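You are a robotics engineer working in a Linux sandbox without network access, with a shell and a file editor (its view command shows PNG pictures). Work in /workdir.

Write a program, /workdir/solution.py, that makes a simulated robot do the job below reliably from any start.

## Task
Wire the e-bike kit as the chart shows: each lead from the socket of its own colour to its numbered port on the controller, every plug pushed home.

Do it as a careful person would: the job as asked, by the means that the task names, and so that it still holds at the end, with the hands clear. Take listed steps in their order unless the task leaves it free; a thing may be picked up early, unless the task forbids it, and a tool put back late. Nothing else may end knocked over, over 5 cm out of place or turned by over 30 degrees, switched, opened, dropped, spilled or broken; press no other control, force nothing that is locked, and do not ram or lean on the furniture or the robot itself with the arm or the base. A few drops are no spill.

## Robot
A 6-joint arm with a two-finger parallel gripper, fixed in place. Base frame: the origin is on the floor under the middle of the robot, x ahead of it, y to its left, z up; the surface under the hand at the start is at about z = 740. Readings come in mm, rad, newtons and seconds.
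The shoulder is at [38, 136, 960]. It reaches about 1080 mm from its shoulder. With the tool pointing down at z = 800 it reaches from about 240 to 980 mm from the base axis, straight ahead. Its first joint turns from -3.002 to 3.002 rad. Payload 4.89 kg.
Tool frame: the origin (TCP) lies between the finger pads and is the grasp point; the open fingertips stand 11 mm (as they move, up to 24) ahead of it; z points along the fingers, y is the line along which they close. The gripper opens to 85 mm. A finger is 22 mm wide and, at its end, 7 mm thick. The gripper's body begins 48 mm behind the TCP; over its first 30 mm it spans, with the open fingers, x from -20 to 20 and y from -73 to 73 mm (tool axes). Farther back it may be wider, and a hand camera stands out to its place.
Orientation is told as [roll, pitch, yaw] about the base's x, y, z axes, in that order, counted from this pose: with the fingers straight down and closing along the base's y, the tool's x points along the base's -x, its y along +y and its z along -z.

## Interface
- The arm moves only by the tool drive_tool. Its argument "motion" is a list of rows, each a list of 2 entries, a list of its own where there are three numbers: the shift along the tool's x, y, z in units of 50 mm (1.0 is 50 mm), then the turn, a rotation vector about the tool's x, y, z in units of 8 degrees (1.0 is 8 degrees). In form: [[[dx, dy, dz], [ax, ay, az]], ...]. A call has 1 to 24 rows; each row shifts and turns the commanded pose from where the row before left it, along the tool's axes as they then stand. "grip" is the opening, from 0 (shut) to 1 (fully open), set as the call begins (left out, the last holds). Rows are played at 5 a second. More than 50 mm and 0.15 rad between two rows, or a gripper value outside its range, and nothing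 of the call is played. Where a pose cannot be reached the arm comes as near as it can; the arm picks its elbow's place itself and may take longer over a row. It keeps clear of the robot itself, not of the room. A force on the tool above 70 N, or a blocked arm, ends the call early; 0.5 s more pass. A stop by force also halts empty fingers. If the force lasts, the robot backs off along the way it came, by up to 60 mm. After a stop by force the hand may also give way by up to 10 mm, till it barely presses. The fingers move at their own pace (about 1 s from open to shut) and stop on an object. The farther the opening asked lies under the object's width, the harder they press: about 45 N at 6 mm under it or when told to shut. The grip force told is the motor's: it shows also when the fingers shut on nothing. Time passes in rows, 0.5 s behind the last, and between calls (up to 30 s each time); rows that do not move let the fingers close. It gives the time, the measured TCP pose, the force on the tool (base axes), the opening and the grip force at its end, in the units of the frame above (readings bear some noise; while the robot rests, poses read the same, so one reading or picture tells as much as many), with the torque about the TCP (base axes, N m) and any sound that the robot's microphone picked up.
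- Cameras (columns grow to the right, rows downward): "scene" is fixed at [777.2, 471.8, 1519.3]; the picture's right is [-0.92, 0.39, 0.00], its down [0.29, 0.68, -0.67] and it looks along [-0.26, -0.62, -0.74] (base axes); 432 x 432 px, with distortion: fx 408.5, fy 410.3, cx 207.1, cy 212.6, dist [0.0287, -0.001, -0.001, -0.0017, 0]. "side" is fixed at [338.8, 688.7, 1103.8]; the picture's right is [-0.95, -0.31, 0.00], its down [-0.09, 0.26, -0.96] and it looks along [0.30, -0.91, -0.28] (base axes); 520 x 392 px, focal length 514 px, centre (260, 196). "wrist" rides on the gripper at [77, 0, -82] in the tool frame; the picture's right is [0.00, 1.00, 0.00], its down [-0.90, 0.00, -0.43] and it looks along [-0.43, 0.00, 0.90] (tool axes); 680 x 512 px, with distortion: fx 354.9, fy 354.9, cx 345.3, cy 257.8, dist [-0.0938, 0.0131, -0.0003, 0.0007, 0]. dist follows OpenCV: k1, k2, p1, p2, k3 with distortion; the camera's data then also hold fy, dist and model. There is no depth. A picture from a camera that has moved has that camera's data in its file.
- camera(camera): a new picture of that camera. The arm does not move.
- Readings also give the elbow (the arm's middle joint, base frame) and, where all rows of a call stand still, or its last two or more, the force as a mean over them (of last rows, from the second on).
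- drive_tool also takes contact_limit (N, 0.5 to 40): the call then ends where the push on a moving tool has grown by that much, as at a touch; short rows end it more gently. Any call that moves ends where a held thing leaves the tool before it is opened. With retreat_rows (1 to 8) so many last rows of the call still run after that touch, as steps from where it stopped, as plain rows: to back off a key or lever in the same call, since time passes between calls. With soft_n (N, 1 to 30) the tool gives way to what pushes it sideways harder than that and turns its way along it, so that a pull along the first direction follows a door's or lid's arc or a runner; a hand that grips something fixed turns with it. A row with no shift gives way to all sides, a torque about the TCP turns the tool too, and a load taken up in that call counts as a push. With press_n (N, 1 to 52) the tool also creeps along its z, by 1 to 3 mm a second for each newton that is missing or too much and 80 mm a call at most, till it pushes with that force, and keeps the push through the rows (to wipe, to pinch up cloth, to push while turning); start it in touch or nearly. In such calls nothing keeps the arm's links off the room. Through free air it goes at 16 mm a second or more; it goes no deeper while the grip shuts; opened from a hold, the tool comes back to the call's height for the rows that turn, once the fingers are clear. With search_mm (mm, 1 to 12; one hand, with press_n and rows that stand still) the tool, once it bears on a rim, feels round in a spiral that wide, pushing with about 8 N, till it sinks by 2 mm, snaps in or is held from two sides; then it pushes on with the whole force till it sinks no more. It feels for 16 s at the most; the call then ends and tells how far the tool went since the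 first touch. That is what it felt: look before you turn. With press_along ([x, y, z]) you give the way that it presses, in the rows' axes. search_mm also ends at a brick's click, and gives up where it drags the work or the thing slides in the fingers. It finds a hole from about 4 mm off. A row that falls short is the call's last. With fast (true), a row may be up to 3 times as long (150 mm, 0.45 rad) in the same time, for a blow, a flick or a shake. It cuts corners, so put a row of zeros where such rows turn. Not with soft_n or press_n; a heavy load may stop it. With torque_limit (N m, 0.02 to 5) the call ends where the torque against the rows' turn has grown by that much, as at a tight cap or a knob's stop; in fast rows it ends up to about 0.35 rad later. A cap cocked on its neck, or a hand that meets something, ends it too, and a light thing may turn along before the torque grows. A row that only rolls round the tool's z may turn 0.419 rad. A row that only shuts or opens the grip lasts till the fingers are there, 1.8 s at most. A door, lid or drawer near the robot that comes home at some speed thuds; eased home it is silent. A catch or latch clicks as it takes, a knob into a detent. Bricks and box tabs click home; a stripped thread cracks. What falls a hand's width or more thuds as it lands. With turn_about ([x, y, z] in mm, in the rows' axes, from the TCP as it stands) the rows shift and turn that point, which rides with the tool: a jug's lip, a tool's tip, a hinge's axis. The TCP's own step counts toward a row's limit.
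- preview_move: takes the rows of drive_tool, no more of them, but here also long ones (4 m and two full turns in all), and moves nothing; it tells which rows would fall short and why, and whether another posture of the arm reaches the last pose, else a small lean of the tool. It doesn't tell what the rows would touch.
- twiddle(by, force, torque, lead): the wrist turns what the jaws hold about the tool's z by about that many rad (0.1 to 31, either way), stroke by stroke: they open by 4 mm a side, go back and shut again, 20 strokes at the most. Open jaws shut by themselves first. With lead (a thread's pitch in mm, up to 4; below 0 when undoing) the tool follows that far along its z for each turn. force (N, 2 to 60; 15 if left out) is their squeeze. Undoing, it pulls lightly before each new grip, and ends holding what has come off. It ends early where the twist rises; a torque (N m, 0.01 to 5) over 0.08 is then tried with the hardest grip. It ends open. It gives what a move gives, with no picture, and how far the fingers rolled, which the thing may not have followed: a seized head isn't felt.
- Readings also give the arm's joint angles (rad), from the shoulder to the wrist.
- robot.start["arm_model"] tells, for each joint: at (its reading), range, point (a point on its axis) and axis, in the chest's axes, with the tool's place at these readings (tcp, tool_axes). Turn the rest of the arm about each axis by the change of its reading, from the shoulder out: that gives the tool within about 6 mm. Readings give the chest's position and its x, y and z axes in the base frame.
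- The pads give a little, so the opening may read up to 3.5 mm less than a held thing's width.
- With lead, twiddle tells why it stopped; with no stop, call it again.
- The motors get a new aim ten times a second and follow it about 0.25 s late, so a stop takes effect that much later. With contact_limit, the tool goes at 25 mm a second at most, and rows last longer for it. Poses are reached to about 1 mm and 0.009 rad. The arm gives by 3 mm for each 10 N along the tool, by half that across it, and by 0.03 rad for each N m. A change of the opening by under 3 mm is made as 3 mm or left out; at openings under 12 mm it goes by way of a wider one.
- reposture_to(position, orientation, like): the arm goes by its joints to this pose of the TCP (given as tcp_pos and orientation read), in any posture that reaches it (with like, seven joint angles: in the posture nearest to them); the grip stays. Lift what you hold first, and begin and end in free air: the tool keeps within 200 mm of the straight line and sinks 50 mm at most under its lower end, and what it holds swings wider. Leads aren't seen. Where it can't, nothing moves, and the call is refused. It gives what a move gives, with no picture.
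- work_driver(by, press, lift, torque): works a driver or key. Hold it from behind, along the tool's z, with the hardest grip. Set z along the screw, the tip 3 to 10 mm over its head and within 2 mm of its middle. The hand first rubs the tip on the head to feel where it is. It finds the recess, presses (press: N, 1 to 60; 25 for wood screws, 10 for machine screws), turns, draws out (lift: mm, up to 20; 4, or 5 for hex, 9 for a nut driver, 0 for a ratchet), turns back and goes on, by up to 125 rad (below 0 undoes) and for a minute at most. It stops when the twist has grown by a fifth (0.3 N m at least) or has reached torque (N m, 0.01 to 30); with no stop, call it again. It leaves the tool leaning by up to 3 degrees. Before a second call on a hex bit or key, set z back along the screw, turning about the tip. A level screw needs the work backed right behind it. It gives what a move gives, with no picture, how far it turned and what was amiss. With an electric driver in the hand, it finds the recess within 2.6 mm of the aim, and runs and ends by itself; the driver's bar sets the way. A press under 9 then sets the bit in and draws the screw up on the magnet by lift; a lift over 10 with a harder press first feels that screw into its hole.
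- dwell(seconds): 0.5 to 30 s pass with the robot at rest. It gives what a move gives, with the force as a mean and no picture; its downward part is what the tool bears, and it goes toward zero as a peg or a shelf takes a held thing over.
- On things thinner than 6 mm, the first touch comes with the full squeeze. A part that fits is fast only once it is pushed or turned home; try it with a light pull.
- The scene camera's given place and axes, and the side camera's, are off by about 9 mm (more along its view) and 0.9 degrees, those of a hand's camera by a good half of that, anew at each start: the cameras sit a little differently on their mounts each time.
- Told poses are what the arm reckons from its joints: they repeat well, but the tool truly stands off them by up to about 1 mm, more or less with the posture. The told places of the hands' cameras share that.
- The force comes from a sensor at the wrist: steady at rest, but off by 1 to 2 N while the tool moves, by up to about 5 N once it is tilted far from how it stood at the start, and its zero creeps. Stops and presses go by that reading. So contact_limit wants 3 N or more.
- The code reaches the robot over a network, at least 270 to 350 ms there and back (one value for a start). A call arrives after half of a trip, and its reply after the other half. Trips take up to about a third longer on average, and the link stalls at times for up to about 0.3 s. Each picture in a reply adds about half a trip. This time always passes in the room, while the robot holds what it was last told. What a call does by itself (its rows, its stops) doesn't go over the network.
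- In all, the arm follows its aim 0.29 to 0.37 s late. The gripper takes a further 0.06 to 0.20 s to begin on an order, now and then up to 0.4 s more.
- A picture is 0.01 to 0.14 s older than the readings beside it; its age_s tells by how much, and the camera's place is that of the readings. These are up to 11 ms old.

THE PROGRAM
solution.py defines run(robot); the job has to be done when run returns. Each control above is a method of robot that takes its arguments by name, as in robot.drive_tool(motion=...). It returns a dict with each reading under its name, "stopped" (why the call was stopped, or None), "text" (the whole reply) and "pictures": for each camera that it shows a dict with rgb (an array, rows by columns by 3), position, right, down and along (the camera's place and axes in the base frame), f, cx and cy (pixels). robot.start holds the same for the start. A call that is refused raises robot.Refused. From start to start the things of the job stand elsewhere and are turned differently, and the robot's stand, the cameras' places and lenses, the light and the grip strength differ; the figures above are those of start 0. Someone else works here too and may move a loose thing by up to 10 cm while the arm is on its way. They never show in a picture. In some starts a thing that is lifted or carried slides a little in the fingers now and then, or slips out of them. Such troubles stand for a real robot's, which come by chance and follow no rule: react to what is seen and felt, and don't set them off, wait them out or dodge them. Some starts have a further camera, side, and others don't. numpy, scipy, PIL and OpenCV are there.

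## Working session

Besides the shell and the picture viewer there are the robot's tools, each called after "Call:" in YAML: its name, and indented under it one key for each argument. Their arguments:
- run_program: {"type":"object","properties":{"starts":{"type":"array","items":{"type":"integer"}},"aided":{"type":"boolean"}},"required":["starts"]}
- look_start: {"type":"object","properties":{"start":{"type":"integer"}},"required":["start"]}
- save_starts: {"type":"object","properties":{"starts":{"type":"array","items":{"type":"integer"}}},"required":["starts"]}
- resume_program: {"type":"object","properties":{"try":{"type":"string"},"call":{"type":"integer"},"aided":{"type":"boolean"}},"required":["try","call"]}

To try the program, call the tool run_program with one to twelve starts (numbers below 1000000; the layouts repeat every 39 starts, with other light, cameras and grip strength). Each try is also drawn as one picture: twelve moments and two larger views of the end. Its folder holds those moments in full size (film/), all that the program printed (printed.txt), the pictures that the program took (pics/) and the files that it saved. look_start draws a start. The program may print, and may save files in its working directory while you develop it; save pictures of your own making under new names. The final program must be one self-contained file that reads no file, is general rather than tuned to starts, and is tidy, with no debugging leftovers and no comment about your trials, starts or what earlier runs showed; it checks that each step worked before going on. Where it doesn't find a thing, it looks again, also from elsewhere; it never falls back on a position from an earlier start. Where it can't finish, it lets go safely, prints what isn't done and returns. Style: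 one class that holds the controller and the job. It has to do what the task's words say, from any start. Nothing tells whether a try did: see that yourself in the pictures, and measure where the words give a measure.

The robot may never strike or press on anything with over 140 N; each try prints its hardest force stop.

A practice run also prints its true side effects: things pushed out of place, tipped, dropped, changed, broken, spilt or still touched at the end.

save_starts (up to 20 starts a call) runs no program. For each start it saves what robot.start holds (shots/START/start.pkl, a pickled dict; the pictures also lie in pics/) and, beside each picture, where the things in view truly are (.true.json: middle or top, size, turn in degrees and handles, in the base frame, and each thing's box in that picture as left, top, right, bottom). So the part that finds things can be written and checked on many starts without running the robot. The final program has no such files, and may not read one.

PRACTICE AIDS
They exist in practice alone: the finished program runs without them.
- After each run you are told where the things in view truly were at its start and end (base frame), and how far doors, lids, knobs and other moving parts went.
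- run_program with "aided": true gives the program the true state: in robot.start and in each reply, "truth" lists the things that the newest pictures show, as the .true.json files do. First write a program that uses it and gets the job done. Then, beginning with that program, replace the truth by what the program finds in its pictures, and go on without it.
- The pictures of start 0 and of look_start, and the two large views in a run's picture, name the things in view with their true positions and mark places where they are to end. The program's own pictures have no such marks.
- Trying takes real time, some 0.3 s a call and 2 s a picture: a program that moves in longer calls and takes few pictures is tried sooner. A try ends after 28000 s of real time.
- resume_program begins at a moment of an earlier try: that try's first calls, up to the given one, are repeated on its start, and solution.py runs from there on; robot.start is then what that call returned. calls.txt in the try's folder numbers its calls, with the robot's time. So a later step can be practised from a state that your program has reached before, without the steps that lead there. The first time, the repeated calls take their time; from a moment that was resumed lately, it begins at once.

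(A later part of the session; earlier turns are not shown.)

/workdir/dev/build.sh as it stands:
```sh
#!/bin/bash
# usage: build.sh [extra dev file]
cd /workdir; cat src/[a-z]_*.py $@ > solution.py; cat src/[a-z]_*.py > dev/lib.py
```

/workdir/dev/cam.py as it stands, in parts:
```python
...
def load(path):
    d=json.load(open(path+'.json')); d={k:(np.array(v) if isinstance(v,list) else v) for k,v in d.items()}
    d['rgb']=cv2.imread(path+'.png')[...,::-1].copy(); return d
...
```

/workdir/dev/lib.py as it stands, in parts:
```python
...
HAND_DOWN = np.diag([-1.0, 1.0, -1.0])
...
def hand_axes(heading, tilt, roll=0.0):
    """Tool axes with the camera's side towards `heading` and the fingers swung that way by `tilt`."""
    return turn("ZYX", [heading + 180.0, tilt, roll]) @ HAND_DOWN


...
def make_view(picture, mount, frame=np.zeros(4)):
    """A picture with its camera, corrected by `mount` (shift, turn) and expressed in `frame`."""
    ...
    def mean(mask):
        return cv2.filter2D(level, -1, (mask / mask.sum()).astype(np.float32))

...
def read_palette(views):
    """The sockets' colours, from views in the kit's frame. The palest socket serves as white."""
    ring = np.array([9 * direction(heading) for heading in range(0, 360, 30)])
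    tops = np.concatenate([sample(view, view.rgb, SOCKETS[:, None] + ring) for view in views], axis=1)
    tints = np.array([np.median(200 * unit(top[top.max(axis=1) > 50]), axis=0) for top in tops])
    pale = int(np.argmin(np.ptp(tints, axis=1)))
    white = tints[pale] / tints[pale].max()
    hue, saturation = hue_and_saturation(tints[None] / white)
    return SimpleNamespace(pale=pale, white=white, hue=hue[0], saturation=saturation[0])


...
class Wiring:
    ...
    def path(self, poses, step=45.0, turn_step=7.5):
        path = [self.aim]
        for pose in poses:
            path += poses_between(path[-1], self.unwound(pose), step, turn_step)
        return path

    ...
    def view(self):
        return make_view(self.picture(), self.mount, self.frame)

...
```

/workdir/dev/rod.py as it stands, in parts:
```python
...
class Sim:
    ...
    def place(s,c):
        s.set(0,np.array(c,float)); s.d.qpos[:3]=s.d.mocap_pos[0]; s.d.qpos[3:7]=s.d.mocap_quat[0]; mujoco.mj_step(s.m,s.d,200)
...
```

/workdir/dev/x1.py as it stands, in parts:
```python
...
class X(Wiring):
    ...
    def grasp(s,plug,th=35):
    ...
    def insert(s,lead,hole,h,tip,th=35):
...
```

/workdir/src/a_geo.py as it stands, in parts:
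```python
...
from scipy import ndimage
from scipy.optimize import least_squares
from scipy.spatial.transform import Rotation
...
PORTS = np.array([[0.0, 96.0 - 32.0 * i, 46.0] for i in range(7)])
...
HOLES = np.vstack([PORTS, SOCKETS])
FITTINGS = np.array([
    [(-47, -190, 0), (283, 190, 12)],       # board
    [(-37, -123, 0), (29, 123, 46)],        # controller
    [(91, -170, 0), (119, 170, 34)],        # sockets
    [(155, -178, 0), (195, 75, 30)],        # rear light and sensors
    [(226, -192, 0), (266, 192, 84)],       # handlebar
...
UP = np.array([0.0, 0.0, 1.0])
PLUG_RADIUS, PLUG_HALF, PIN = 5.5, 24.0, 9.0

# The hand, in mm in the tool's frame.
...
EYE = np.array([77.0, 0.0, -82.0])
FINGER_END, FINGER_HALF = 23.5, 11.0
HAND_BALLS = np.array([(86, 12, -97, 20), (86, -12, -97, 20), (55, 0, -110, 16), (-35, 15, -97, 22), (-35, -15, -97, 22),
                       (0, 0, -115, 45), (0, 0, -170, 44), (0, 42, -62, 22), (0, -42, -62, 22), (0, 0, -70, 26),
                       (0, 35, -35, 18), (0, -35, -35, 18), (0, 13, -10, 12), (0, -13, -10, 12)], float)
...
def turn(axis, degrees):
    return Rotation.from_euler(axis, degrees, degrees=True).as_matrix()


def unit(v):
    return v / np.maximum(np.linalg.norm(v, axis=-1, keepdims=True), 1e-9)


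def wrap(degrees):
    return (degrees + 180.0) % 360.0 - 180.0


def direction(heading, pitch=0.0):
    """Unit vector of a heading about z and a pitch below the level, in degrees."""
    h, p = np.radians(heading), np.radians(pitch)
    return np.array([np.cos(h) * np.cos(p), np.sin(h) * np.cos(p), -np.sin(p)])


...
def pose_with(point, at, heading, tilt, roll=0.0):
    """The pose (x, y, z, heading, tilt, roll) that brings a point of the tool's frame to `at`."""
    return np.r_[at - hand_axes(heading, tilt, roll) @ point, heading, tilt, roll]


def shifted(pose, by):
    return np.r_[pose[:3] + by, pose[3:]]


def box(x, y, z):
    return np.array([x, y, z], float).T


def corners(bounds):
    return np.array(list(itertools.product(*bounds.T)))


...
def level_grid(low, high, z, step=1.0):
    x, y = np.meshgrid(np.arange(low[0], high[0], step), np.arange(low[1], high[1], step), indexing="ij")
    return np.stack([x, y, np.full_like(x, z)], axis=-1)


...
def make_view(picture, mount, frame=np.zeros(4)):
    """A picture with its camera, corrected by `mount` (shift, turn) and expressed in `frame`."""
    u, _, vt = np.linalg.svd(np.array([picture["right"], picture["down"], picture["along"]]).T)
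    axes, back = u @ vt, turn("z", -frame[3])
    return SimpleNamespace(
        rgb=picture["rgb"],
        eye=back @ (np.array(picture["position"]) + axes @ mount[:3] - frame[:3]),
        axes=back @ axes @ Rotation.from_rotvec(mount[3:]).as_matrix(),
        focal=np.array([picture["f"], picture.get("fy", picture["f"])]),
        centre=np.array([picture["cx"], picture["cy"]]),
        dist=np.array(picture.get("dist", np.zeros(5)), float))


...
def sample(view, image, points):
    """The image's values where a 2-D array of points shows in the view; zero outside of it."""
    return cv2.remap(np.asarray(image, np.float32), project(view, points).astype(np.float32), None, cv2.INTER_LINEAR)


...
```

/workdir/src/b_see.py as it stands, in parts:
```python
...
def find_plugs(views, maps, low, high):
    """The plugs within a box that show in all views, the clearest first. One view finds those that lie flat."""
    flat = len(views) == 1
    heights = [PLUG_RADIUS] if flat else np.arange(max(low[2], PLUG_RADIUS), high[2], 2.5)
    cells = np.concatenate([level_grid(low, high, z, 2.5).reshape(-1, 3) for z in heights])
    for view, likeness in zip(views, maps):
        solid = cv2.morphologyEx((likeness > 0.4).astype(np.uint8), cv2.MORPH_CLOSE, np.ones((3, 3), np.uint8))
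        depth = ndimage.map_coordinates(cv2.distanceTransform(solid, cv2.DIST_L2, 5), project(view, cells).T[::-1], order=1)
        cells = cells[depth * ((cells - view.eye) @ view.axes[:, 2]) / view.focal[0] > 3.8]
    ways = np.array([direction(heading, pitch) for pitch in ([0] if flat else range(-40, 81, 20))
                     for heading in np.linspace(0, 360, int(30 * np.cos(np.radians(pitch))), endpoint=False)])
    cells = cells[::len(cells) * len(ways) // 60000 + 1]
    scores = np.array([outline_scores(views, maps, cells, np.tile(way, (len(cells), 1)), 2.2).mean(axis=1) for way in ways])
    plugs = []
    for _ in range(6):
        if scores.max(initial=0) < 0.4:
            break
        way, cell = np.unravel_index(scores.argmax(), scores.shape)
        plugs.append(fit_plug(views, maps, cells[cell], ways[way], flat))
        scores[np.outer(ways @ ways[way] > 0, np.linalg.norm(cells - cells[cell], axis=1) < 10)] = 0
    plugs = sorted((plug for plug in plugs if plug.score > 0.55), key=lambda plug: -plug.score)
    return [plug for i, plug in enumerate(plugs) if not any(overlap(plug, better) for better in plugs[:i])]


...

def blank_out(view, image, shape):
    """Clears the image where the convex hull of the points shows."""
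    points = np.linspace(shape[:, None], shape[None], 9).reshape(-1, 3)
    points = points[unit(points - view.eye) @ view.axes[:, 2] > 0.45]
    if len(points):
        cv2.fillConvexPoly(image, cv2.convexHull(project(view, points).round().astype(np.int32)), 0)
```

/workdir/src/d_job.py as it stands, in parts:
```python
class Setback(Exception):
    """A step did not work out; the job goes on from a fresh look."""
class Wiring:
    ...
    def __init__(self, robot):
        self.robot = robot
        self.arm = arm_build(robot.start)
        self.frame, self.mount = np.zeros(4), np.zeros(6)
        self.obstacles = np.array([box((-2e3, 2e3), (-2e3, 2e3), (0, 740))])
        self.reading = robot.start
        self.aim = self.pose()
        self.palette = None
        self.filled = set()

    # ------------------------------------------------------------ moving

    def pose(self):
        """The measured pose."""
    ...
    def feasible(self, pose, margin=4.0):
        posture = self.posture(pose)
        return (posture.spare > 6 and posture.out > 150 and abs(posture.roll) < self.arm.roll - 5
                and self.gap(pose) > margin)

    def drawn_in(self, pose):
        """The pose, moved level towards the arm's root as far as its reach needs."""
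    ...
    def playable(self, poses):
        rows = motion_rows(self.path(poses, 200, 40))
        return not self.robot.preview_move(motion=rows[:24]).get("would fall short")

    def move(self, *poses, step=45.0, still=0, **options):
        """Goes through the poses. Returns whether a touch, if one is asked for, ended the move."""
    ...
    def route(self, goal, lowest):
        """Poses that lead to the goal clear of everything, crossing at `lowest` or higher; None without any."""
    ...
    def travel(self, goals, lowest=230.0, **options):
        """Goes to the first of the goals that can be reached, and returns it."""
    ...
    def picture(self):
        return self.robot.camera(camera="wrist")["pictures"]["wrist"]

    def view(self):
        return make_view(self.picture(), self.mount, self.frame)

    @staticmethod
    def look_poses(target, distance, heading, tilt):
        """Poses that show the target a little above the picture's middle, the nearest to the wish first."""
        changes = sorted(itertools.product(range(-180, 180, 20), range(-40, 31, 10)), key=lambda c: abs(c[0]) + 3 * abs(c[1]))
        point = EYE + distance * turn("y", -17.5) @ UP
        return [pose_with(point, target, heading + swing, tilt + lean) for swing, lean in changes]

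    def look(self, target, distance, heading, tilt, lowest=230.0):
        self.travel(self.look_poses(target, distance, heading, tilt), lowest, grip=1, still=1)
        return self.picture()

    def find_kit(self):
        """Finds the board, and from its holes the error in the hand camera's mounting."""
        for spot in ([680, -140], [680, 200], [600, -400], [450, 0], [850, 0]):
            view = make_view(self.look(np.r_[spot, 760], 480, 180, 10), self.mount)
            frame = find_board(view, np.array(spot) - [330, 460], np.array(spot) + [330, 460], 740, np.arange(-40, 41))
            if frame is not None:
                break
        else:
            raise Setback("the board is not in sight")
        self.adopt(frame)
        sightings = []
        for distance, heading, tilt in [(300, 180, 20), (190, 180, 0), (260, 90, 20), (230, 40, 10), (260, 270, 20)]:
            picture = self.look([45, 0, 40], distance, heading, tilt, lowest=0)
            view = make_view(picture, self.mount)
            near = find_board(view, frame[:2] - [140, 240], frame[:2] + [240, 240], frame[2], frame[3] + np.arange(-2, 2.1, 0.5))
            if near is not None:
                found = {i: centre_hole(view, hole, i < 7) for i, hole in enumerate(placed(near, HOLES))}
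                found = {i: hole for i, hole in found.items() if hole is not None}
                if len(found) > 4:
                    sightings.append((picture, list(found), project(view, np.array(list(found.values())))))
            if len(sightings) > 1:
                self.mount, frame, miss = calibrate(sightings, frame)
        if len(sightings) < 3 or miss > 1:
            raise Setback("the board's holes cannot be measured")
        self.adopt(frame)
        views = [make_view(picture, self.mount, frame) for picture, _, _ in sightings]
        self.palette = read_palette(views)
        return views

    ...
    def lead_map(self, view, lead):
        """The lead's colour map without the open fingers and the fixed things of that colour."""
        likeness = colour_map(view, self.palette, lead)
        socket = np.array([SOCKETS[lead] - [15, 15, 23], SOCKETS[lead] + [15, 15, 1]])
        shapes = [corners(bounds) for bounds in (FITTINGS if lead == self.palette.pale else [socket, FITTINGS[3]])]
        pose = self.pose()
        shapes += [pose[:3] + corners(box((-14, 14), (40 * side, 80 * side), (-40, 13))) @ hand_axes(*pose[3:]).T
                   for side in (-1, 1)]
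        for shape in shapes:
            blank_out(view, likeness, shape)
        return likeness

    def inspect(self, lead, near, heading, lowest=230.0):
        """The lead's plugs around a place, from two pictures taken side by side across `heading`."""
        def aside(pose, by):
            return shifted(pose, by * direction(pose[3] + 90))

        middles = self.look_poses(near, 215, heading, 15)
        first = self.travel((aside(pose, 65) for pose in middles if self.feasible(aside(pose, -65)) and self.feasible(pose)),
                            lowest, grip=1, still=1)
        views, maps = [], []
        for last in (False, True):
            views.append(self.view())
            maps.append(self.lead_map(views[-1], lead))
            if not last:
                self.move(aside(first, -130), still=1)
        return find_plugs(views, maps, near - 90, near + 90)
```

View /workdir/dev/m.png

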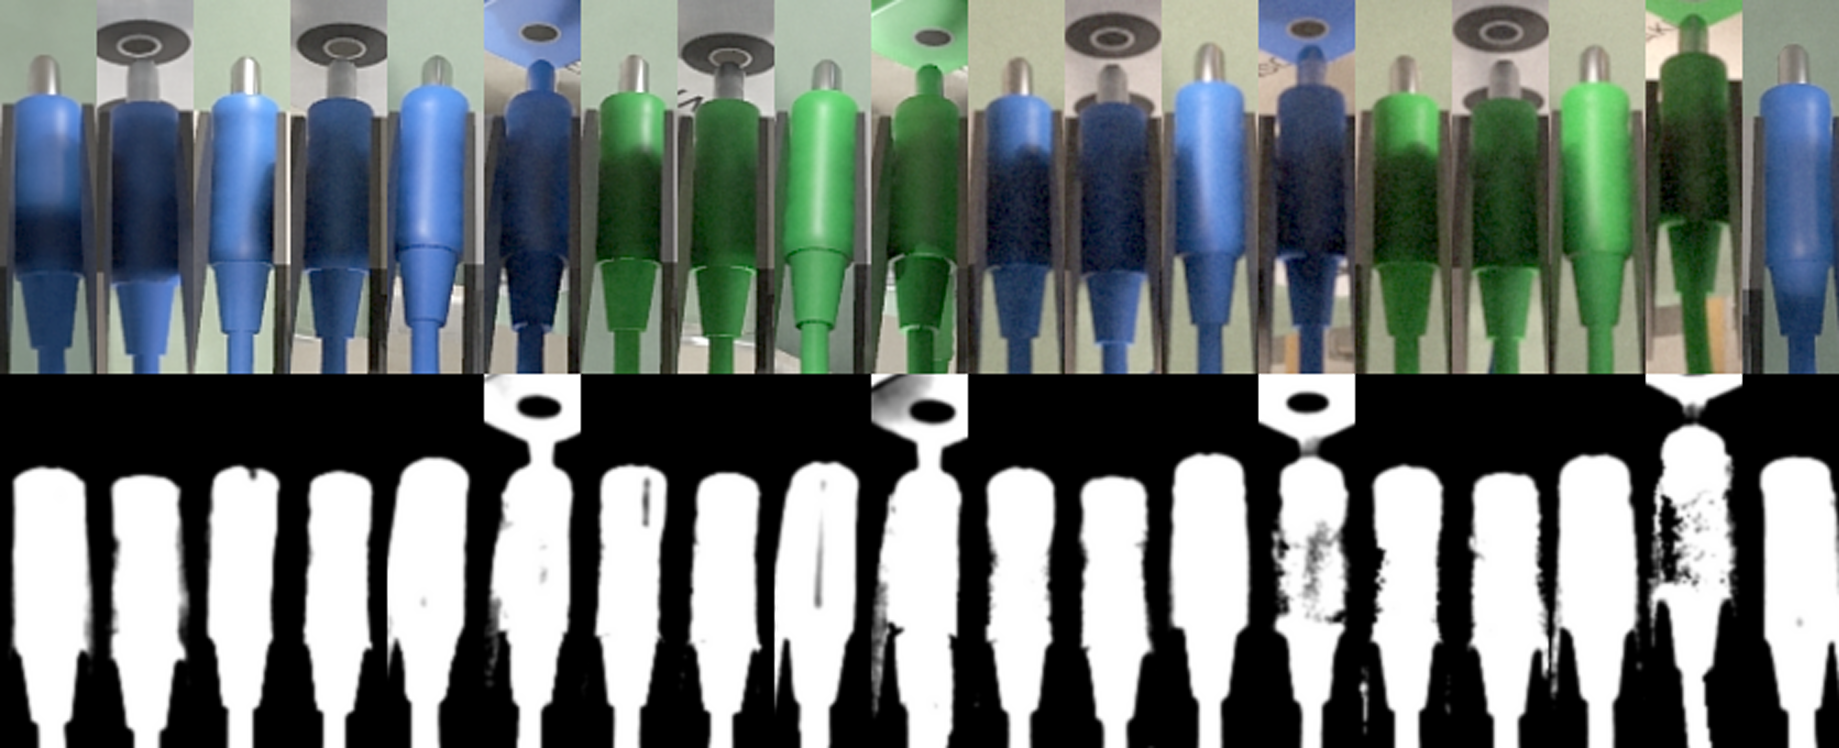

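```bash
cd /workdir && cat > dev/t_eye.py <<'E'
import sys,time,glob; sys.path.insert(0,'dev')
from lib import *
import pickle
np.set_printoptions(precision=2,suppress=True,linewidth=200)
for e in pickle.load(open('runs/009_start10/log.pkl','rb'))[1:]:
    v=make_view(e['pic'],np.zeros(6),e['frame']); P=e['pose']; R=hand_axes(*P[3:])
    g=np.log(v.rgb[260:330,306:312].mean(axis=(1,2))+10); d=-np.diff(g); k=d.argmax(); w=np.clip(d[k-2:k+3],0,9)
    print(e['tag'],P[3:5].round(),(v.eye-P[:3])@R,Rotation.from_matrix(R.T@v.axes).as_euler('zyx',degrees=True),e['pic'].get('age_s'),(260+k+(w@np.arange(-2,3))/w.sum()).round(2) if e['tag'][:4] in('held','over') else '')
print({k:v for k,v in e['pic'].items() if k!='rgb'})
E
python3 dev/t_eye.py
```

```text
 [180.  20.] [ 76.98  -0.5  -81.73] [ 89.91 -25.56   0.03] 0.125 
 [180.  -0.] [ 77.24  -0.92 -81.75] [ 89.95 -25.45  -0.07] 0.094 
 [90. 20.] [ 76.35  -0.37 -82.03] [ 89.98 -25.48  -0.08] 0.097 
 [40. 10.] [ 76.3    0.62 -82.01] [ 89.94 -25.41  -0.04] 0.124 
 [270.  20.] [ 77.78   0.23 -81.48] [ 90.05 -25.51   0.01] 0.125 
 [270.  15.] [ 77.75   0.31 -81.86] [ 89.96 -25.5   -0.05] 0.125 
first 3 [237.  15.] [ 77.59  -0.37 -81.59] [ 89.97 -25.5   -0.02] 0.099 
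first 3 [237.  15.] [ 77.41  -0.49 -81.43] [ 89.96 -25.48  -0.06] 0.1 
held 3 [237.  55.] [ 77.31  -0.29 -81.2 ] [ 90.04 -25.49  -0.01] 0.116 299.66
over 3 1 [225. -35.] [ 77.11  -0.62 -82.21] [ 89.96 -25.55   0.02] 0.122 299.91
free 3 [270.  15.] [ 77.73   0.12 -81.76] [ 90.03 -25.48   0.03] 0.099 
free 3 [270.  15.] [ 77.68   0.02 -81.57] [ 90.03 -25.49   0.  ] 0.104 
held2 3 [187.  28.] [ 77.5   -0.92 -81.69] [ 89.94 -25.48  -0.02] 0.125 299.74
over 3 10 [ 45. -35.] [ 76.24   0.45 -81.57] [ 89.97 -25.39  -0.04] 0.122 300.1
done 3 [270.  20.] [ 77.49   0.36 -81.62] [ 90.03 -25.44   0.04] 0.11 
first 1 [269.  15.] [ 77.7    0.12 -81.66] [ 89.92 -25.52   0.04] 0.124 
first 1 [269.  15.] [ 77.61   0.16 -81.69] [ 89.9  -25.5   -0.06] 0.109 
held 1 [269.  55.] [ 77.41  -0.   -81.14] [ 89.95 -25.41   0.06] 0.094 299.8
over 1 3 [225. -36.] [ 77.    -0.57 -82.  ] [ 89.98 -25.5    0.07] 0.099 299.9
free 1 [270.  15.] [ 77.74  -0.06 -81.43] [ 89.93 -25.57  -0.01] 0.118 
free 1 [270.  15.] [ 77.68  -0.11 -81.56] [ 90.01 -25.44  -0.12] 0.109 
held2 1 [203.  34.] [ 77.44  -0.28 -81.43] [ 89.95 -25.53   0.08] 0.095 300.01
over 1 8 [ 45. -36.] [ 76.34   0.26 -81.18] [ 89.93 -25.53  -0.13] 0.104 299.99
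done 1 [270.  20.] [ 77.57   0.34 -81.58] [ 89.98 -25.44   0.02] 0.1 
{'position': array([ 630.6, -168.2, 1130.7]), 'right': array([-1.  , -0.01, -0.  ]), 'down': array([-0.01,  1.  ,  0.1 ]), 'along': array([-0. ,  0.1, -1. ]), 'f': 354.9, 'cx': 345.3, 'cy': 257.8, 'fy': 354.9, 'dist': array([-0.09,  0.01, -0.  ,  0.  ,  0.  ]), 'model': 'radial', 'age_s': 0.1}
```

```bash
cd /workdir && cat > dev/show.py <<'E'
# show.py 'runs/009*' tagprefix|i,j,k cols scale
import sys,glob,pickle,cv2,numpy as np,re
L=[];c=int(sys.argv[3]);sc=float(sys.argv[4])
for f in sorted(glob.glob(sys.argv[1]+'/log.pkl')):
    for i,e in enumerate(pickle.load(open(f,'rb'))):
        if (str(i) in sys.argv[2].split(',')) if sys.argv[2][0].isdigit() else re.match(sys.argv[2],e['tag']):
            z=cv2.resize(e['pic']['rgb'][...,::-1],None,fx=sc,fy=sc,interpolation=cv2.INTER_AREA if sc<1 else cv2.INTER_CUBIC)
            cv2.putText(z,f"{f[9:-8]} {i} {e['tag']}",(4,14),0,.5,(0,255,255),1); L.append(z)
while len(L)%c: L.append(L[0]*0)
cv2.imwrite('dev/m.png',np.vstack([np.hstack(L[i:i+c]) for i in range(0,len(L),c)]))
E
python3 dev/show.py 'runs/009*' done 3 0.9; python3 -c "
import pickle,numpy as np,sys
sys.path.insert(0,'dev')
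from lib import *
E=[]
for s in range(39):
    st=pickle.load(open(f'shots/{s}/start.pkl','rb')); p=st['pictures']['wrist']; R=Rotation.from_euler('xyz',st['orientation']).as_matrix()@HAND_DOWN
    E.append([*((np.array(p['position'])-st['tcp_pos'])@R),*(np.array(p['along'])@R),p['f'],*p['rgb'].shape[:2],*st['tcp_pos'],*st['chest position']])
np.set_printoptions(precision=2,suppress=True,linewidth=200);print(np.min(E,0),np.max(E,0),sep='\n')"
```

```text
[  76.2    -0.7   -82.1    -0.43   -0.      0.9   354.9   512.    680.    333.1  -463.6  1000.6    -0.2    -0.3   959.8 ]
[  77.66    0.85  -80.1    -0.43    0.      0.9   354.9   512.    680.    621.4   335.4  1107.4     0.3     0.2   960.2 ]
```

View /workdir/dev/m.png

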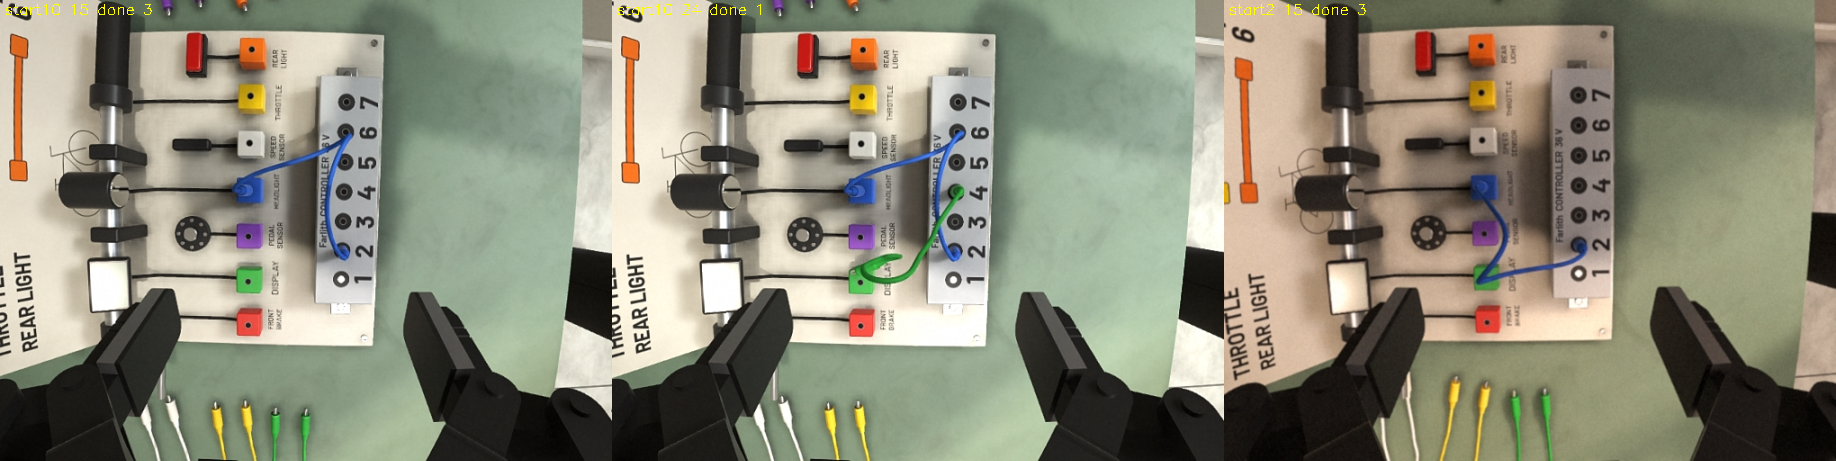

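```bash
cd /workdir && sed -i 's/from scipy.optimize import least_squares/from scipy.optimize import least_squares, linear_sum_assignment/' src/a_geo.py && cat > src/b_chart.py <<'E'


# ---------------------------------------------------------------- the chart

def glyphs(view, grid):
    """The dark marks of a numeral's size on a 0.5 mm grid, each as its place and its normalised shape."""
    grey = sample(view, view.rgb.max(axis=2), grid)
    ink = 1 - (grey + 1) / (cv2.morphologyEx(grey, cv2.MORPH_CLOSE, np.ones((21, 21), np.uint8)) + 1)
    found = []
    for rows, columns in ndimage.find_objects(ndimage.label(ink > 0.35)[0]):
        patch = ink[rows, columns]
        if 22 < patch.shape[0] < 48 and 8 < patch.shape[1] < 36:
            shape = cv2.GaussianBlur(cv2.resize(patch, (16, 24), interpolation=cv2.INTER_AREA), (0, 0), 0.8).ravel()
            found.append((grid[rows, columns].mean(axis=(0, 1)), unit(shape - shape.mean())))
    return found


def port_labels(views):
    """The shape of the numeral beside each port, or None if one of them shows in no view."""
    marks = [mark for view in views for mark in glyphs(view, level_grid((-36, -118), (-10, 118), PORTS[0, 2], 0.5))]
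    shapes = [[shape for place, shape in marks if abs(place[1] - port[1]) < 6] for port in PORTS]
    return np.array([unit(np.median(same, axis=0)) for same in shapes]) if all(shapes) else None


def read_chart(view, labels, palette):
    """For each socket the port that the chart gives to its colour, or None if the chart isn't clear."""
    sheet = level_grid((50, -220), (300, -90), 0, 0.5) @ turn("y", -60).T + [291, 0, 0]
    marks = glyphs(view, sheet)
    if len(marks) < 7:
        return None
    match = labels @ np.array([shape for _, shape in marks]).T
    ports, chosen = linear_sum_assignment(-match)
    places = np.array([marks[i][0] for i in chosen])
    if match[ports, chosen].min() < 0.7 or np.ptp(places[:, 1]) > 12:
        return None
    drawn = sample(view, view.rgb, places[:, None] + [[0, y, 0] for y in range(30, 41)])
    unlike = np.linalg.norm(palette.tints[:, None] - unit(np.median(drawn, axis=1)), axis=2)
    sockets, ports = linear_sum_assignment(unlike)
    return ports if unlike[sockets, ports].max() < 0.2 else None
E
python3 - <<'E'
s=open('src/b_see.py').read()
s=s.replace("return SimpleNamespace(pale=pale, white=white, hue","return SimpleNamespace(pale=pale, white=white, tints=unit(tints), hue")
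open('src/b_see.py','w').write(s)
E
dev/build.sh; cat > dev/t_chart.py <<'E'
import sys,time; sys.path.insert(0,'dev')
from lib import *
import pickle,json
np.set_printoptions(precision=2,suppress=True,linewidth=200)
for s in (0,7,9,13,20,22,35,38):
    mount,frame,pics=pickle.load(open(f'runs/008_start{s}/log.pkl','rb'))
    V=[make_view(p,mount,frame) for p in pics]; pal=read_palette(V[1:6]); L=port_labels(V[1:6])
    marks=glyphs(V[9],level_grid((50, -220), (300, -90), 0, 0.5) @ turn("y", -60).T + [291, 0, 0]); M=L@np.array([m[1] for m in marks]).T
    pl=np.array([marks[i][0] for i in M.argmax(1)]);dr=unit(np.median(sample(V[9],V[9].rgb,pl[:,None]+[[0,y,0] for y in range(30,41)]),axis=1))
    print(s,read_chart(V[9],L,pal),len(marks),np.sort(M,1)[:,-1].min(),np.sort(M,1)[:,-2].max(),np.ptp(pl[:,1]),pl.mean(0),np.linalg.norm(pal.tints[:,None]-dr,axis=2).min(1).max())
E
python3 dev/t_chart.py
```

```text
0 [2 0 4 1 6 3 5] 11 0.95074755 0.79329014 0.75 [ 374.07 -163.11  143.88] 0.06663741
7 [2 0 4 1 6 3 5] 11 0.9741978 0.758152 0.25 [ 376.64 -173.32  148.34] 0.14021626
9 [2 0 4 1 6 3 5] 11 0.9734086 0.7557381 0.5 [ 378.75 -160.75  151.99] 0.09402399
13 [2 0 4 1 6 3 5] 10 0.9775301 0.75207263 0.5 [ 378.71 -161.11  151.93] 0.10309403
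20 [2 0 4 1 6 3 5] 10 0.9680506 0.7738283 2.0 [ 377.68 -150.54  150.13] 0.042136338
22 [2 0 4 1 6 3 5] 10 0.9819084 0.773831 0.5 [ 378.3  -159.5   151.21] 0.10192587
35 [2 0 4 1 6 3 5] 10 0.98017496 0.759319 0.5 [ 378.59 -161.    151.71] 0.11161447
38 [2 0 4 1 6 3 5] 10 0.9669254 0.71212184 0.5 [ 378.52 -157.71  151.59] 0.10916226
```

```bash
cd /workdir && python3 - <<'E'
s=open('src/b_see.py').read()
a=s.index('    return [plug for i, plug in enumerate(plugs) if not any'); b=s.index('def blank_out')
s=s[:a]+'''    kept = []
    for plug in plugs:
        if not any(overlap(view, plug, better) for better in kept for view in views):
            kept.append(plug)
    return kept


def overlap(view, plug, other):
    """Whether two plugs would cover each other in the view."""
    apart = view.eye + unit(plug.centre - view.eye) * np.linalg.norm(other.centre - view.eye) - other.centre
    return abs(apart @ unit(np.cross(other.axis, other.centre - view.eye))) < 8 and np.linalg.norm(apart) < 26


def finger_lanes(plug, views, clutter, along):
    """How far out the nearest free place for a finger begins, left and right of a stretch of the plug."""
    out = np.arange(8.0, 45.0)
    left = direction(plug.heading + 90)
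    lanes = []
    for side in (left, -left):
        points = (plug.centre + np.arange(*along)[:, None] * plug.axis + out[:, None, None] * side) * [1, 1, 0] + 3 * UP
        taken = np.min([sample(view, image, points) for view, image in zip(views, clutter)], axis=0)
        blocked = np.convolve((taken > 0.5).sum(axis=1), np.ones(8), "valid") > 3
        lanes.append(np.inf if blocked.all() else out[blocked.argmin()])
    return np.array(lanes)


'''+s[b:]
open('src/b_see.py','w').write(s)
s=open('src/d_job.py').read()
s=s.replace('''        return self.robot.camera(camera="wrist")["pictures"]["wrist"]
''','''        """A picture of the hand camera, with the camera's place reckoned from the tool's."""
        axes = Rotation.from_euler("xyz", self.reading["orientation"]).as_matrix() @ HAND_DOWN
        return dict(self.robot.camera(camera="wrist")["pictures"]["wrist"], position=self.reading["tcp_pos"] + axes @ EYE)
''')
s=s.replace('''        self.palette = None
        self.filled = set()
''','''        self.palette = None
        self.chart = None       # for each lead, counted like the sockets, its port
        self.seen = {}          # for each lead, its loose plugs as they were last seen
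        self.filled = set()     # the holes with a plug pushed home
        self.held = None        # the held plug's tip and its axis's angle from z towards x, in the tool's frame
''')
a=s.index('    def inspect(')
s=s[:a]+'''    def learn_chart(self, views):
        labels = port_labels(views)
        if labels is None:
            raise Setback("the ports' numbers cannot be read")
        for y, distance, tilt in [(-90, 300, -25), (-150, 260, -15), (-30, 350, -20)]:
            view = make_view(self.look([360, y, 170], distance, 180, tilt), self.mount, self.frame)
            self.chart = read_chart(view, labels, self.palette)
            if self.chart is not None:
                return
        raise Setback("the chart cannot be read")

    def holes(self, lead):
        return [self.chart[lead], 7 + lead]

    def anchor(self, lead):
        """The hole that already holds one end of the lead, or None."""
        return next((hole for hole in self.holes(lead) if hole in self.filled), None)

    def inspect(self, lead, near, heading, lowest):
        """The lead's loose plugs around a place, from two pictures taken side by side across `heading`."""
        def aside(pose, by):
            return shifted(pose, by * direction(pose[3] + 90))

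        firsts = (aside(pose, 65) for pose in self.look_poses(near, 215, heading, 15)
                  if self.feasible(pose) and self.feasible(aside(pose, -65)))
        first = self.travel(firsts, lowest, grip=1, still=2)
        views = [self.view()]
        self.move(aside(first, -130), still=2)
        views.append(self.view())
        maps = np.array([[self.lead_map(view, any_lead) for any_lead in range(7)] for view in views])
        plugs = [plug for plug in find_plugs(views, maps[:, lead], near - 100, near + 100) if plug.score > 0.68
                 and not any(np.linalg.norm(plug.centre - HOLES[hole] - 14 * UP) < 12 for hole in self.filled)]
        for plug in plugs:
            plug.lanes = {back: finger_lanes(plug, views, maps.max(axis=1), (-back - 11, -back + 11)) for back in (3, -9, 12)}
            plug.skew = abs(wrap(2 * (plug.heading - first[3]))) / 2
            plug.flat = plug.centre[2] < 8.5 and abs(plug.pitch) < 6
            if plug.flat:
                plug.centre[2], plug.pitch, plug.axis = PLUG_RADIUS, 0.0, direction(plug.heading)
        return plugs

    def guesses(self, lead):
        """Places and headings at which to inspect for the lead: the last known first, then from looking around."""
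        if lead in self.seen:
            yield self.seen.pop(lead)
        spots = [(60, 320), (60, -340), (-160, 0), (-130, 330), (-130, -340), (230, 330), (200, -340)]
        if self.anchor(lead) is not None:
            spots = [(-130, HOLES[self.anchor(lead), 1]), (50, 150), (50, -150)]
        for spot in spots:
            self.look([*spot, 0], 430, 180, 10)
            view = self.view()
            for other in range(7):
                if other == lead or self.anchor(other) is None:
                    plugs = find_plugs([view], [self.lead_map(view, other)], np.array([-330, -600]), np.array([400, 650]))
                    if plugs and plugs[0].score > 0.66:
                        self.seen[other] = (plugs[0].centre, plugs[0].heading)
            if lead in self.seen:
                yield self.seen.pop(lead)

    def locate(self, lead):
        """The lead's loose plugs, the one to take first in front."""
        for near, heading in self.guesses(lead):
            plugs = self.inspect(lead, near, heading, 230)
            if plugs and (np.linalg.norm(plugs[0].centre - near) > 70 or (plugs[0].skew > 30 and not plugs[0].flat)):
                plugs = self.inspect(lead, plugs[0].centre, plugs[0].heading, 200) or plugs
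            if plugs:
                plugs = plugs[:2 if self.anchor(lead) is None else 1]
                middle = np.mean([plug.centre for plug in plugs], axis=0)
                self.seen[lead] = (middle, plugs[0].heading)
                # Taken by its left plug, a lead curls away from the board once that plug is in its port.
                return sorted(plugs, key=lambda plug: (middle - plug.centre) @ direction(plug.heading + 90))
        raise Setback("the lead is not in sight")

    # ------------------------------------------------------------ taking and laying down

    def fit_headings(self, hole, held):
        """The headings at which the hand has room to push a plug so held into the hole, the best first."""
        liked = 270 if hole < 7 else 315
        poses = [pose_with(held.tip, HOLES[hole] - SEAT * UP, heading, -held.angle)
                 for heading in sorted(range(0, 360, 5), key=lambda heading: abs(heading - liked))]
        return [pose[3] for margin in (9, 3) for pose in poses if self.feasible(pose, margin)]

    @staticmethod
    def slanted_grasp(plug):
        """The pose and opening that take the plug from behind, so that the hand can push it into a hole."""
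        up = direction(plug.heading, plug.pitch - 90)
        spot = plug.centre - 3 * plug.axis
        depth = min(9.0, spot[2] / max(up[2], 0.1))
        return pose_with([-FINGER_HALF, 0, FINGER_END], spot - depth * up, plug.heading, 90 - SLANT - plug.pitch), 19.0

    @staticmethod
    def upright_grasps(plugs):
        """Poses and openings that take one of the plugs from above, just to move it, the surest first."""
        grasps = []
        for (rank, plug), flip, skew, tilt, roll in itertools.product(
                enumerate(plugs), (0, 180), (0, -15, 15, -30, 30), (0, -15, 15, -30, 30), (0, -6, 6, -12, 12)):
            back = min(plug.lanes, key=lambda key: plug.lanes[key].sum())
            left, right = np.minimum(plug.lanes[back], 25) + 1.5 + abs(skew) / 4
            heading = plug.heading + flip + skew
            axes = hand_axes(heading, tilt, roll)
            point = np.array([-FINGER_HALF * tilt / 40, 0, FINGER_END])
            ends = corners(box((-FINGER_HALF, FINGER_HALF), np.array([-1, 1]) * (left + right + 14) / 2, [FINGER_END] * 2))
            spot = plug.centre - back * plug.axis + (left - right) / 2 * direction(plug.heading + 90)
            spot[2] = max(spot[2] - 7, ((point - ends) @ axes[2]).max())
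            cost = rank + flip / 90 + abs(skew) / 3 + abs(tilt) / 8 + abs(roll) + plug.lanes[back].sum()
            grasps.append((cost, plug, pose_with(point, spot, heading, tilt, roll), left + right))
        return [grasp[1:] for grasp in sorted(grasps, key=lambda grasp: grasp[0])]

    def approach(self, pose):
        """The poses that lead down to a grasp, or None."""
        above = self.drawn_in(shifted(pose, 50 * UP))
        poses = self.route(above, 0) if self.feasible(pose) and self.feasible(above) else None
        return poses + [shifted(pose, 16 * UP)] if poses and self.playable(poses + [pose]) else None

    def take(self, plug, pose, opening, approach, least_depth):
        self.move(*approach, step=35, grip=opening / 85, still=2)
        self.aim = self.pose()
        touched = self.move(shifted(pose, -3 * UP * plug.flat), step=1.5, contact_limit=3.5)
        high = self.pose()[2] - pose[2]
        if touched and high > least_depth:
            raise Setback("the fingers met something beside the plug")
        self.move(self.aim, grip=0, still=2)
        if self.reading["opening"] < 7:
            raise Setback("the fingers missed the plug")
        pose = self.pose()
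        axes = hand_axes(*pose[3:])
        x, _, z = plug.axis @ axes
        centre = (plug.centre + (plug.flat and high < 1.5) * high * UP - pose[:3]) @ axes * [1, 0, 1]
        self.held = SimpleNamespace(tip=centre + PLUG_HALF * unit(np.array([x, 0, z])), angle=np.degrees(np.arctan2(x, z)))
        self.move(self.drawn_in(shifted(self.aim, 50 * UP)), step=15)

    def holding_pose(self, tip, heading, pitch):
        """The pose that brings the held plug's tip to a place, with the plug at that heading and pitch."""
        side = np.sign(self.held.angle)
        return pose_with(self.held.tip, tip, heading + 90 - 90 * side, side * (90 - pitch) - self.held.angle)

    def hoist(self, x, y, heading):
        """Lifts the whole lead off the table and carries it round the board to a place in front of it."""
        start = self.aim
        top = self.drawn_in(np.r_[start[:2], HANG, start[3], 10, 0])
        poses = [top, np.r_[x, y, HANG, heading, 10, 0]]
        if start[0] > -100:
            poses.insert(1, np.r_[-130, np.sign(start[1]) * max(abs(top[1]), 270), HANG, (top[3] + heading) / 2, 10, 0])
        if not self.playable(poses):
            raise Setback("no way leads round the board")
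        self.move(*poses, step=30, still=3)

    def lay_down(self, lead):
        """Puts the held plug on the table in front of the board, where it can be taken afresh."""
        anchor = self.anchor(lead)
        if anchor is None:
            others = [place for other, (place, _) in self.seen.items() if other != lead and self.anchor(other) is None]
            spots = [np.array([x, y, PLUG_RADIUS]) for y in (-60, -120, 0) for x in (-130, -190)]
            tip = max(spots, key=lambda spot: min([160] + [np.linalg.norm(spot + [0, 90, 0] - place) for place in others]))
            heading, pitch = 270, 0
            pose = self.holding_pose(tip, heading, pitch)
            if np.linalg.norm(self.aim[:2] - pose[:2]) > 30:
                self.hoist(tip[0], tip[1] + 40, pose[3])
            self.move(shifted(pose, 25 * UP), step=25)
        else:
            tip, heading, pitch = np.array([-165 + HOLES[anchor, 0] / 2, HOLES[anchor, 1] + 80, 5]), 185, 22
            pose = self.holding_pose(tip, heading, pitch)
            self.travel([shifted(pose, 25 * UP)], step=25)
        self.move(pose, step=3, contact_limit=4)
        self.seen[lead] = (tip - PLUG_HALF * direction(heading, pitch), heading)
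        self.let_go()

    def let_go(self):
        self.held = None
        self.move(self.aim, grip=min(self.reading["opening"] + 9, 85) / 85, still=1)
        self.move(self.drawn_in(shifted(self.aim, -80 * hand_axes(*self.aim[3:])[:, 2])), step=15)

    # ------------------------------------------------------------ plugging in

    def carry(self, lead, hole, heading):
        """Brings the held plug to just above the hole."""
        goal = pose_with(self.held.tip, HOLES[hole], heading, -self.held.angle)
        anchor = self.anchor(lead)
        if anchor is None:
            x, y = -190, HOLES[hole, 1] + 60
            self.hoist(x, y, heading)
            poses = [np.r_[x, y, 275, heading, 20, 0], np.r_[(x + goal[0]) / 2, (y + goal[1]) / 2, 175, heading, 5, 0]]
        else:
            start = self.aim
            poses = [np.r_[(start[0] + HOLES[anchor, 0]) / 2, HOLES[anchor, 1], 240, start[3], 40, 0],
                     np.r_[40, (HOLES[anchor, 1] + goal[1]) / 2, 260, heading, 25, 0],
                     shifted(goal, 120 * UP + 30 * direction(heading))]
        poses += [shifted(goal, 45 * UP), shifted(goal, 16 * UP)]
        if not self.playable(poses):
            raise Setback("no way leads to the hole")
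        self.move(*poses, step=20, still=2)

    def plug_in(self, lead, hole, heading):
        goal = pose_with(self.held.tip, HOLES[hole], heading, -self.held.angle)
        self.aim = self.pose()
        self.move(shifted(goal, 4 * UP), still=2)
        self.aim = self.pose()
        zero = self.reading["wrist_force"][2]

        def sink(depth):
            self.move(shifted(spot, -depth * UP), step=2, still=2)
            return goal[2] - self.pose()[2], self.reading["wrist_force"][2] - zero

        for off in (0, 2.5, -2.5, 5, -5):
            spot = shifted(goal, off * direction(heading))
            self.move(shifted(spot, 4 * UP))
            curve = [sink(2)]
            d = 2
            while curve[-1][1] < 7 and d < 12:
                d += 2
                curve.append(sink(d))
            self.say("probe", off, np.array(curve).ravel())
            if len(curve) > 1 and curve[-1][0] - curve[-2][0] > 0.6:
                curve = []
                snap = False
                while (not curve or curve[-1][1] < 19) and d < 26:
                    d += 2
                    curve.append(sink(d))
                    if "snap" in self.reading["text"]:
                        snap = d
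                self.say("push", snap, np.array(curve).ravel())
                self.say("ease", np.array(sink(curve[-1][0])), self.tr(lead))
                if snap:
                    self.filled.add(hole)
                    self.seen[lead] = (HOLES[hole] * [1, 1, 0] + [-145, 90, 12], 187)
                    return self.let_go()
                self.move(shifted(spot, 30 * UP), step=5)
                break
            self.move(shifted(spot, 4 * UP))
        raise Setback("the plug did not go in")

    # ------------------------------------------------------------ the job

    def advance(self, lead):
        """Plugs in one end of the lead, or moves that end to where it can be taken for that."""
        hole = next(hole for hole in self.holes(lead) if hole not in self.filled)
        plugs = self.locate(lead)
        plug = plugs[0]
        pose, opening = self.slanted_grasp(plug)
        approach = (not plug.flat or plug.lanes[3].max() < 10) and self.approach(pose)
        if approach:
            self.take(plug, pose, opening, approach, 2 if plug.flat else 5.5)
            headings = self.fit_headings(hole, self.held)
            if not headings:
                raise Setback("the hand has no room at the hole")
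            self.carry(lead, hole, headings[0])
            self.plug_in(lead, hole, headings[0])
            return
        grasps = (grasp for grasp in self.upright_grasps(plugs) if self.feasible(grasp[1]))
        for plug, pose, opening in itertools.islice(grasps, 15):
            approach = self.approach(pose)
            if approach:
                self.take(plug, pose, opening, approach, 6)
                self.lay_down(lead)
                return
        raise Setback("the plug is out of reach")

    def recover(self, lead):
        """Frees the hand after a setback."""
        try:
            if self.held and self.reading["opening"] > 7:
                self.move(self.drawn_in(shifted(self.aim, 40 * UP)), step=10)
                self.lay_down(lead)
                return
        except (Setback, self.robot.Refused) as setback:
            print("could not lay the plug down:", setback)
        try:
            self.let_go()
        except (Setback, self.robot.Refused) as setback:
            print("could not draw the hand back:", setback)

    def wire(self, lead):
        for _ in range(9):
            if self.filled.issuperset(self.holes(lead)):
                return
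            try:
                self.advance(lead)
            except (Setback, self.robot.Refused) as setback:
                print(f"lead for port {self.chart[lead] + 1}: {setback}")
                self.recover(lead)

    def work(self):
        self.learn_chart(self.find_kit())
        for lead in np.argsort(self.chart):
            self.wire(lead)
        self.look([45, 0, 60], 380, 180, 20)
'''
s=s.replace('''    def view(self):
        return make_view(self.picture(), self.mount, self.frame)
''','''    def view(self):
        view = make_view(self.picture(), self.mount, self.frame)
        view.pose = self.pose()
        return view
''')
s=s.replace('''lowest, grip=1, still=1)
        return self.picture()
''','''lowest, grip=1, still=2)
        return self.view()
''')
s=s.replace("view = make_view(self.look(np.r_[spot, 760], 480, 180, 10), self.mount)","view = self.look(np.r_[spot, 760], 480, 180, 10)")
s=s.replace("picture = self.look([45, 0, 40], distance, heading, tilt, lowest=0)","picture = self.look([45, 0, 40], distance, heading, tilt, lowest=0).picture")
s=s.replace("view = make_view(self.look([360, y, 170], distance, 180, tilt), self.mount, self.frame)\n            self.chart = read_chart(view,","self.chart = read_chart(self.look([360, y, 170], distance, 180, tilt),")
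s=s.replace('''            self.look([*spot, 0], 430, 180, 10)
            view = self.view()
''','''            view = self.look([*spot, 0], 430, 180, 10)
''')
s=s.replace('''        pose = self.pose()
        shapes += [pose[:3] + corners(box((-14, 14), (40 * side, 80 * side), (-40, 13))) @ hand_axes(*pose[3:]).T
''','''        shapes += [view.pose[:3] + corners(box((-14, 14), (40 * side, 80 * side), (-40, 13))) @ hand_axes(*view.pose[3:]).T
''').replace("else [socket, FITTINGS[3]])]","else [socket, FITTINGS[3], *FITTINGS[8:]])]")
open('src/d_job.py','w').write(s)
s=open('src/a_geo.py').read()
s=s.replace('''        rgb=picture["rgb"],''','''        picture=picture, rgb=picture["rgb"],''')
s=s.replace('PLUG_RADIUS, PLUG_HALF, PIN = 5.5, 24.0, 9.0\n','''PLUG_RADIUS, PLUG_HALF = 5.5, 24.0
SEAT = 10.0     # how deep a plug's tip sits when it is home
HANG = 335.0    # the hand's height at which a held lead hangs clear of the table
''').replace('FINGER_END, FINGER_HALF = 23.5, 11.0\n','FINGER_END, FINGER_HALF = 23.5, 11.0\nSLANT = 35.0    # degrees between the fingers and a plug that is held for plugging in\n')
open('src/a_geo.py','w').write(s)
E
cat > dev/x2.py <<'E'

import pickle,time,traceback,sys
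N='red green purple blue white yellow orange'.split()
class X(Wiring):
    def __init__(s,r): super().__init__(r); s.log=[]; s.tag=''
    def picture(s):
        p=super().picture(); s.log.append(dict(pic=p,tag=s.tag,pose=s.pose(),frame=s.frame,mount=s.mount,pal=s.palette,held=s.held,truth=s.reading.get('truth'))); return p
    def tr(s,lead): return [(np.round((t['centre']-s.frame[:3])@turn('z',s.frame[3]),1).tolist(),t['tilt']) for t in s.reading.get('truth',[]) if t['name']==N[lead]+' plug']
    def say(s,*a): print(f"[{s.reading['time']:.0f} p{len(s.log)}]",*a)
    def learn_chart(s,v): super().learn_chart(v); s.say(s.frame,s.mount[:3],s.chart)
    def inspect(s,lead,*a):
        s.tag=f'insp {lead}'; P=super().inspect(lead,*a); s.tag='look'
        s.say(N[lead],*[f"{p.centre} h{p.heading:.0f} p{p.pitch:.0f} s{p.score:.2f} {p.lanes[3]}" for p in P],s.tr(lead)); return P
    def take(s,plug,pose,opening,*a):
        s.say('take',pose,opening); super().take(plug,pose,opening,*a); s.say('held',s.held.tip,round(s.held.angle,1),s.reading['opening'])
    def lay_down(s,lead): s.say('lay'); super().lay_down(lead)
    def plug_in(s,lead,hole,h):
        if s.tr(lead):
            D=[];g=s.aim
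            for k in range(6):
                s.move(shifted(g,np.array([.37,.61,.83])*k),still=1); D.append((s.pose(),s.tr(lead)))
                if k==2: s.tag=f'over {lead} {hole}'; s.picture()
            s.log[-1]['dither']=D
        else: s.tag=f'over {lead} {hole}'; s.picture()
        s.say('over',hole,h,s.tr(lead)); super().plug_in(lead,hole,h)
    def wire(s,lead):
        super().wire(lead); s.tag=f'done {lead}'; s.look([20,0,60],400,180,20); s.tag='look'
def run(robot):
    np.set_printoptions(precision=1,suppress=True,linewidth=250)
    s=X(robot)
    try: s.work()
    except Exception: traceback.print_exc(limit=-3,file=sys.stdout)
    s.say('END',len(s.filled)); pickle.dump(s.log,open('log.pkl','wb')); print(' '*3000)
E
cat > dev/pr.sh <<'E'
#!/bin/bash
for f in "$@"; do echo == $f; cut -c1-260 $f/printed.txt | sed 's/array//g; s/  */ /g; s/\[ /[/g'; done
E
chmod +x dev/pr.sh; dev/build.sh dev/x2.py; python3 -c "import solution"
```

```text
(no output)
```

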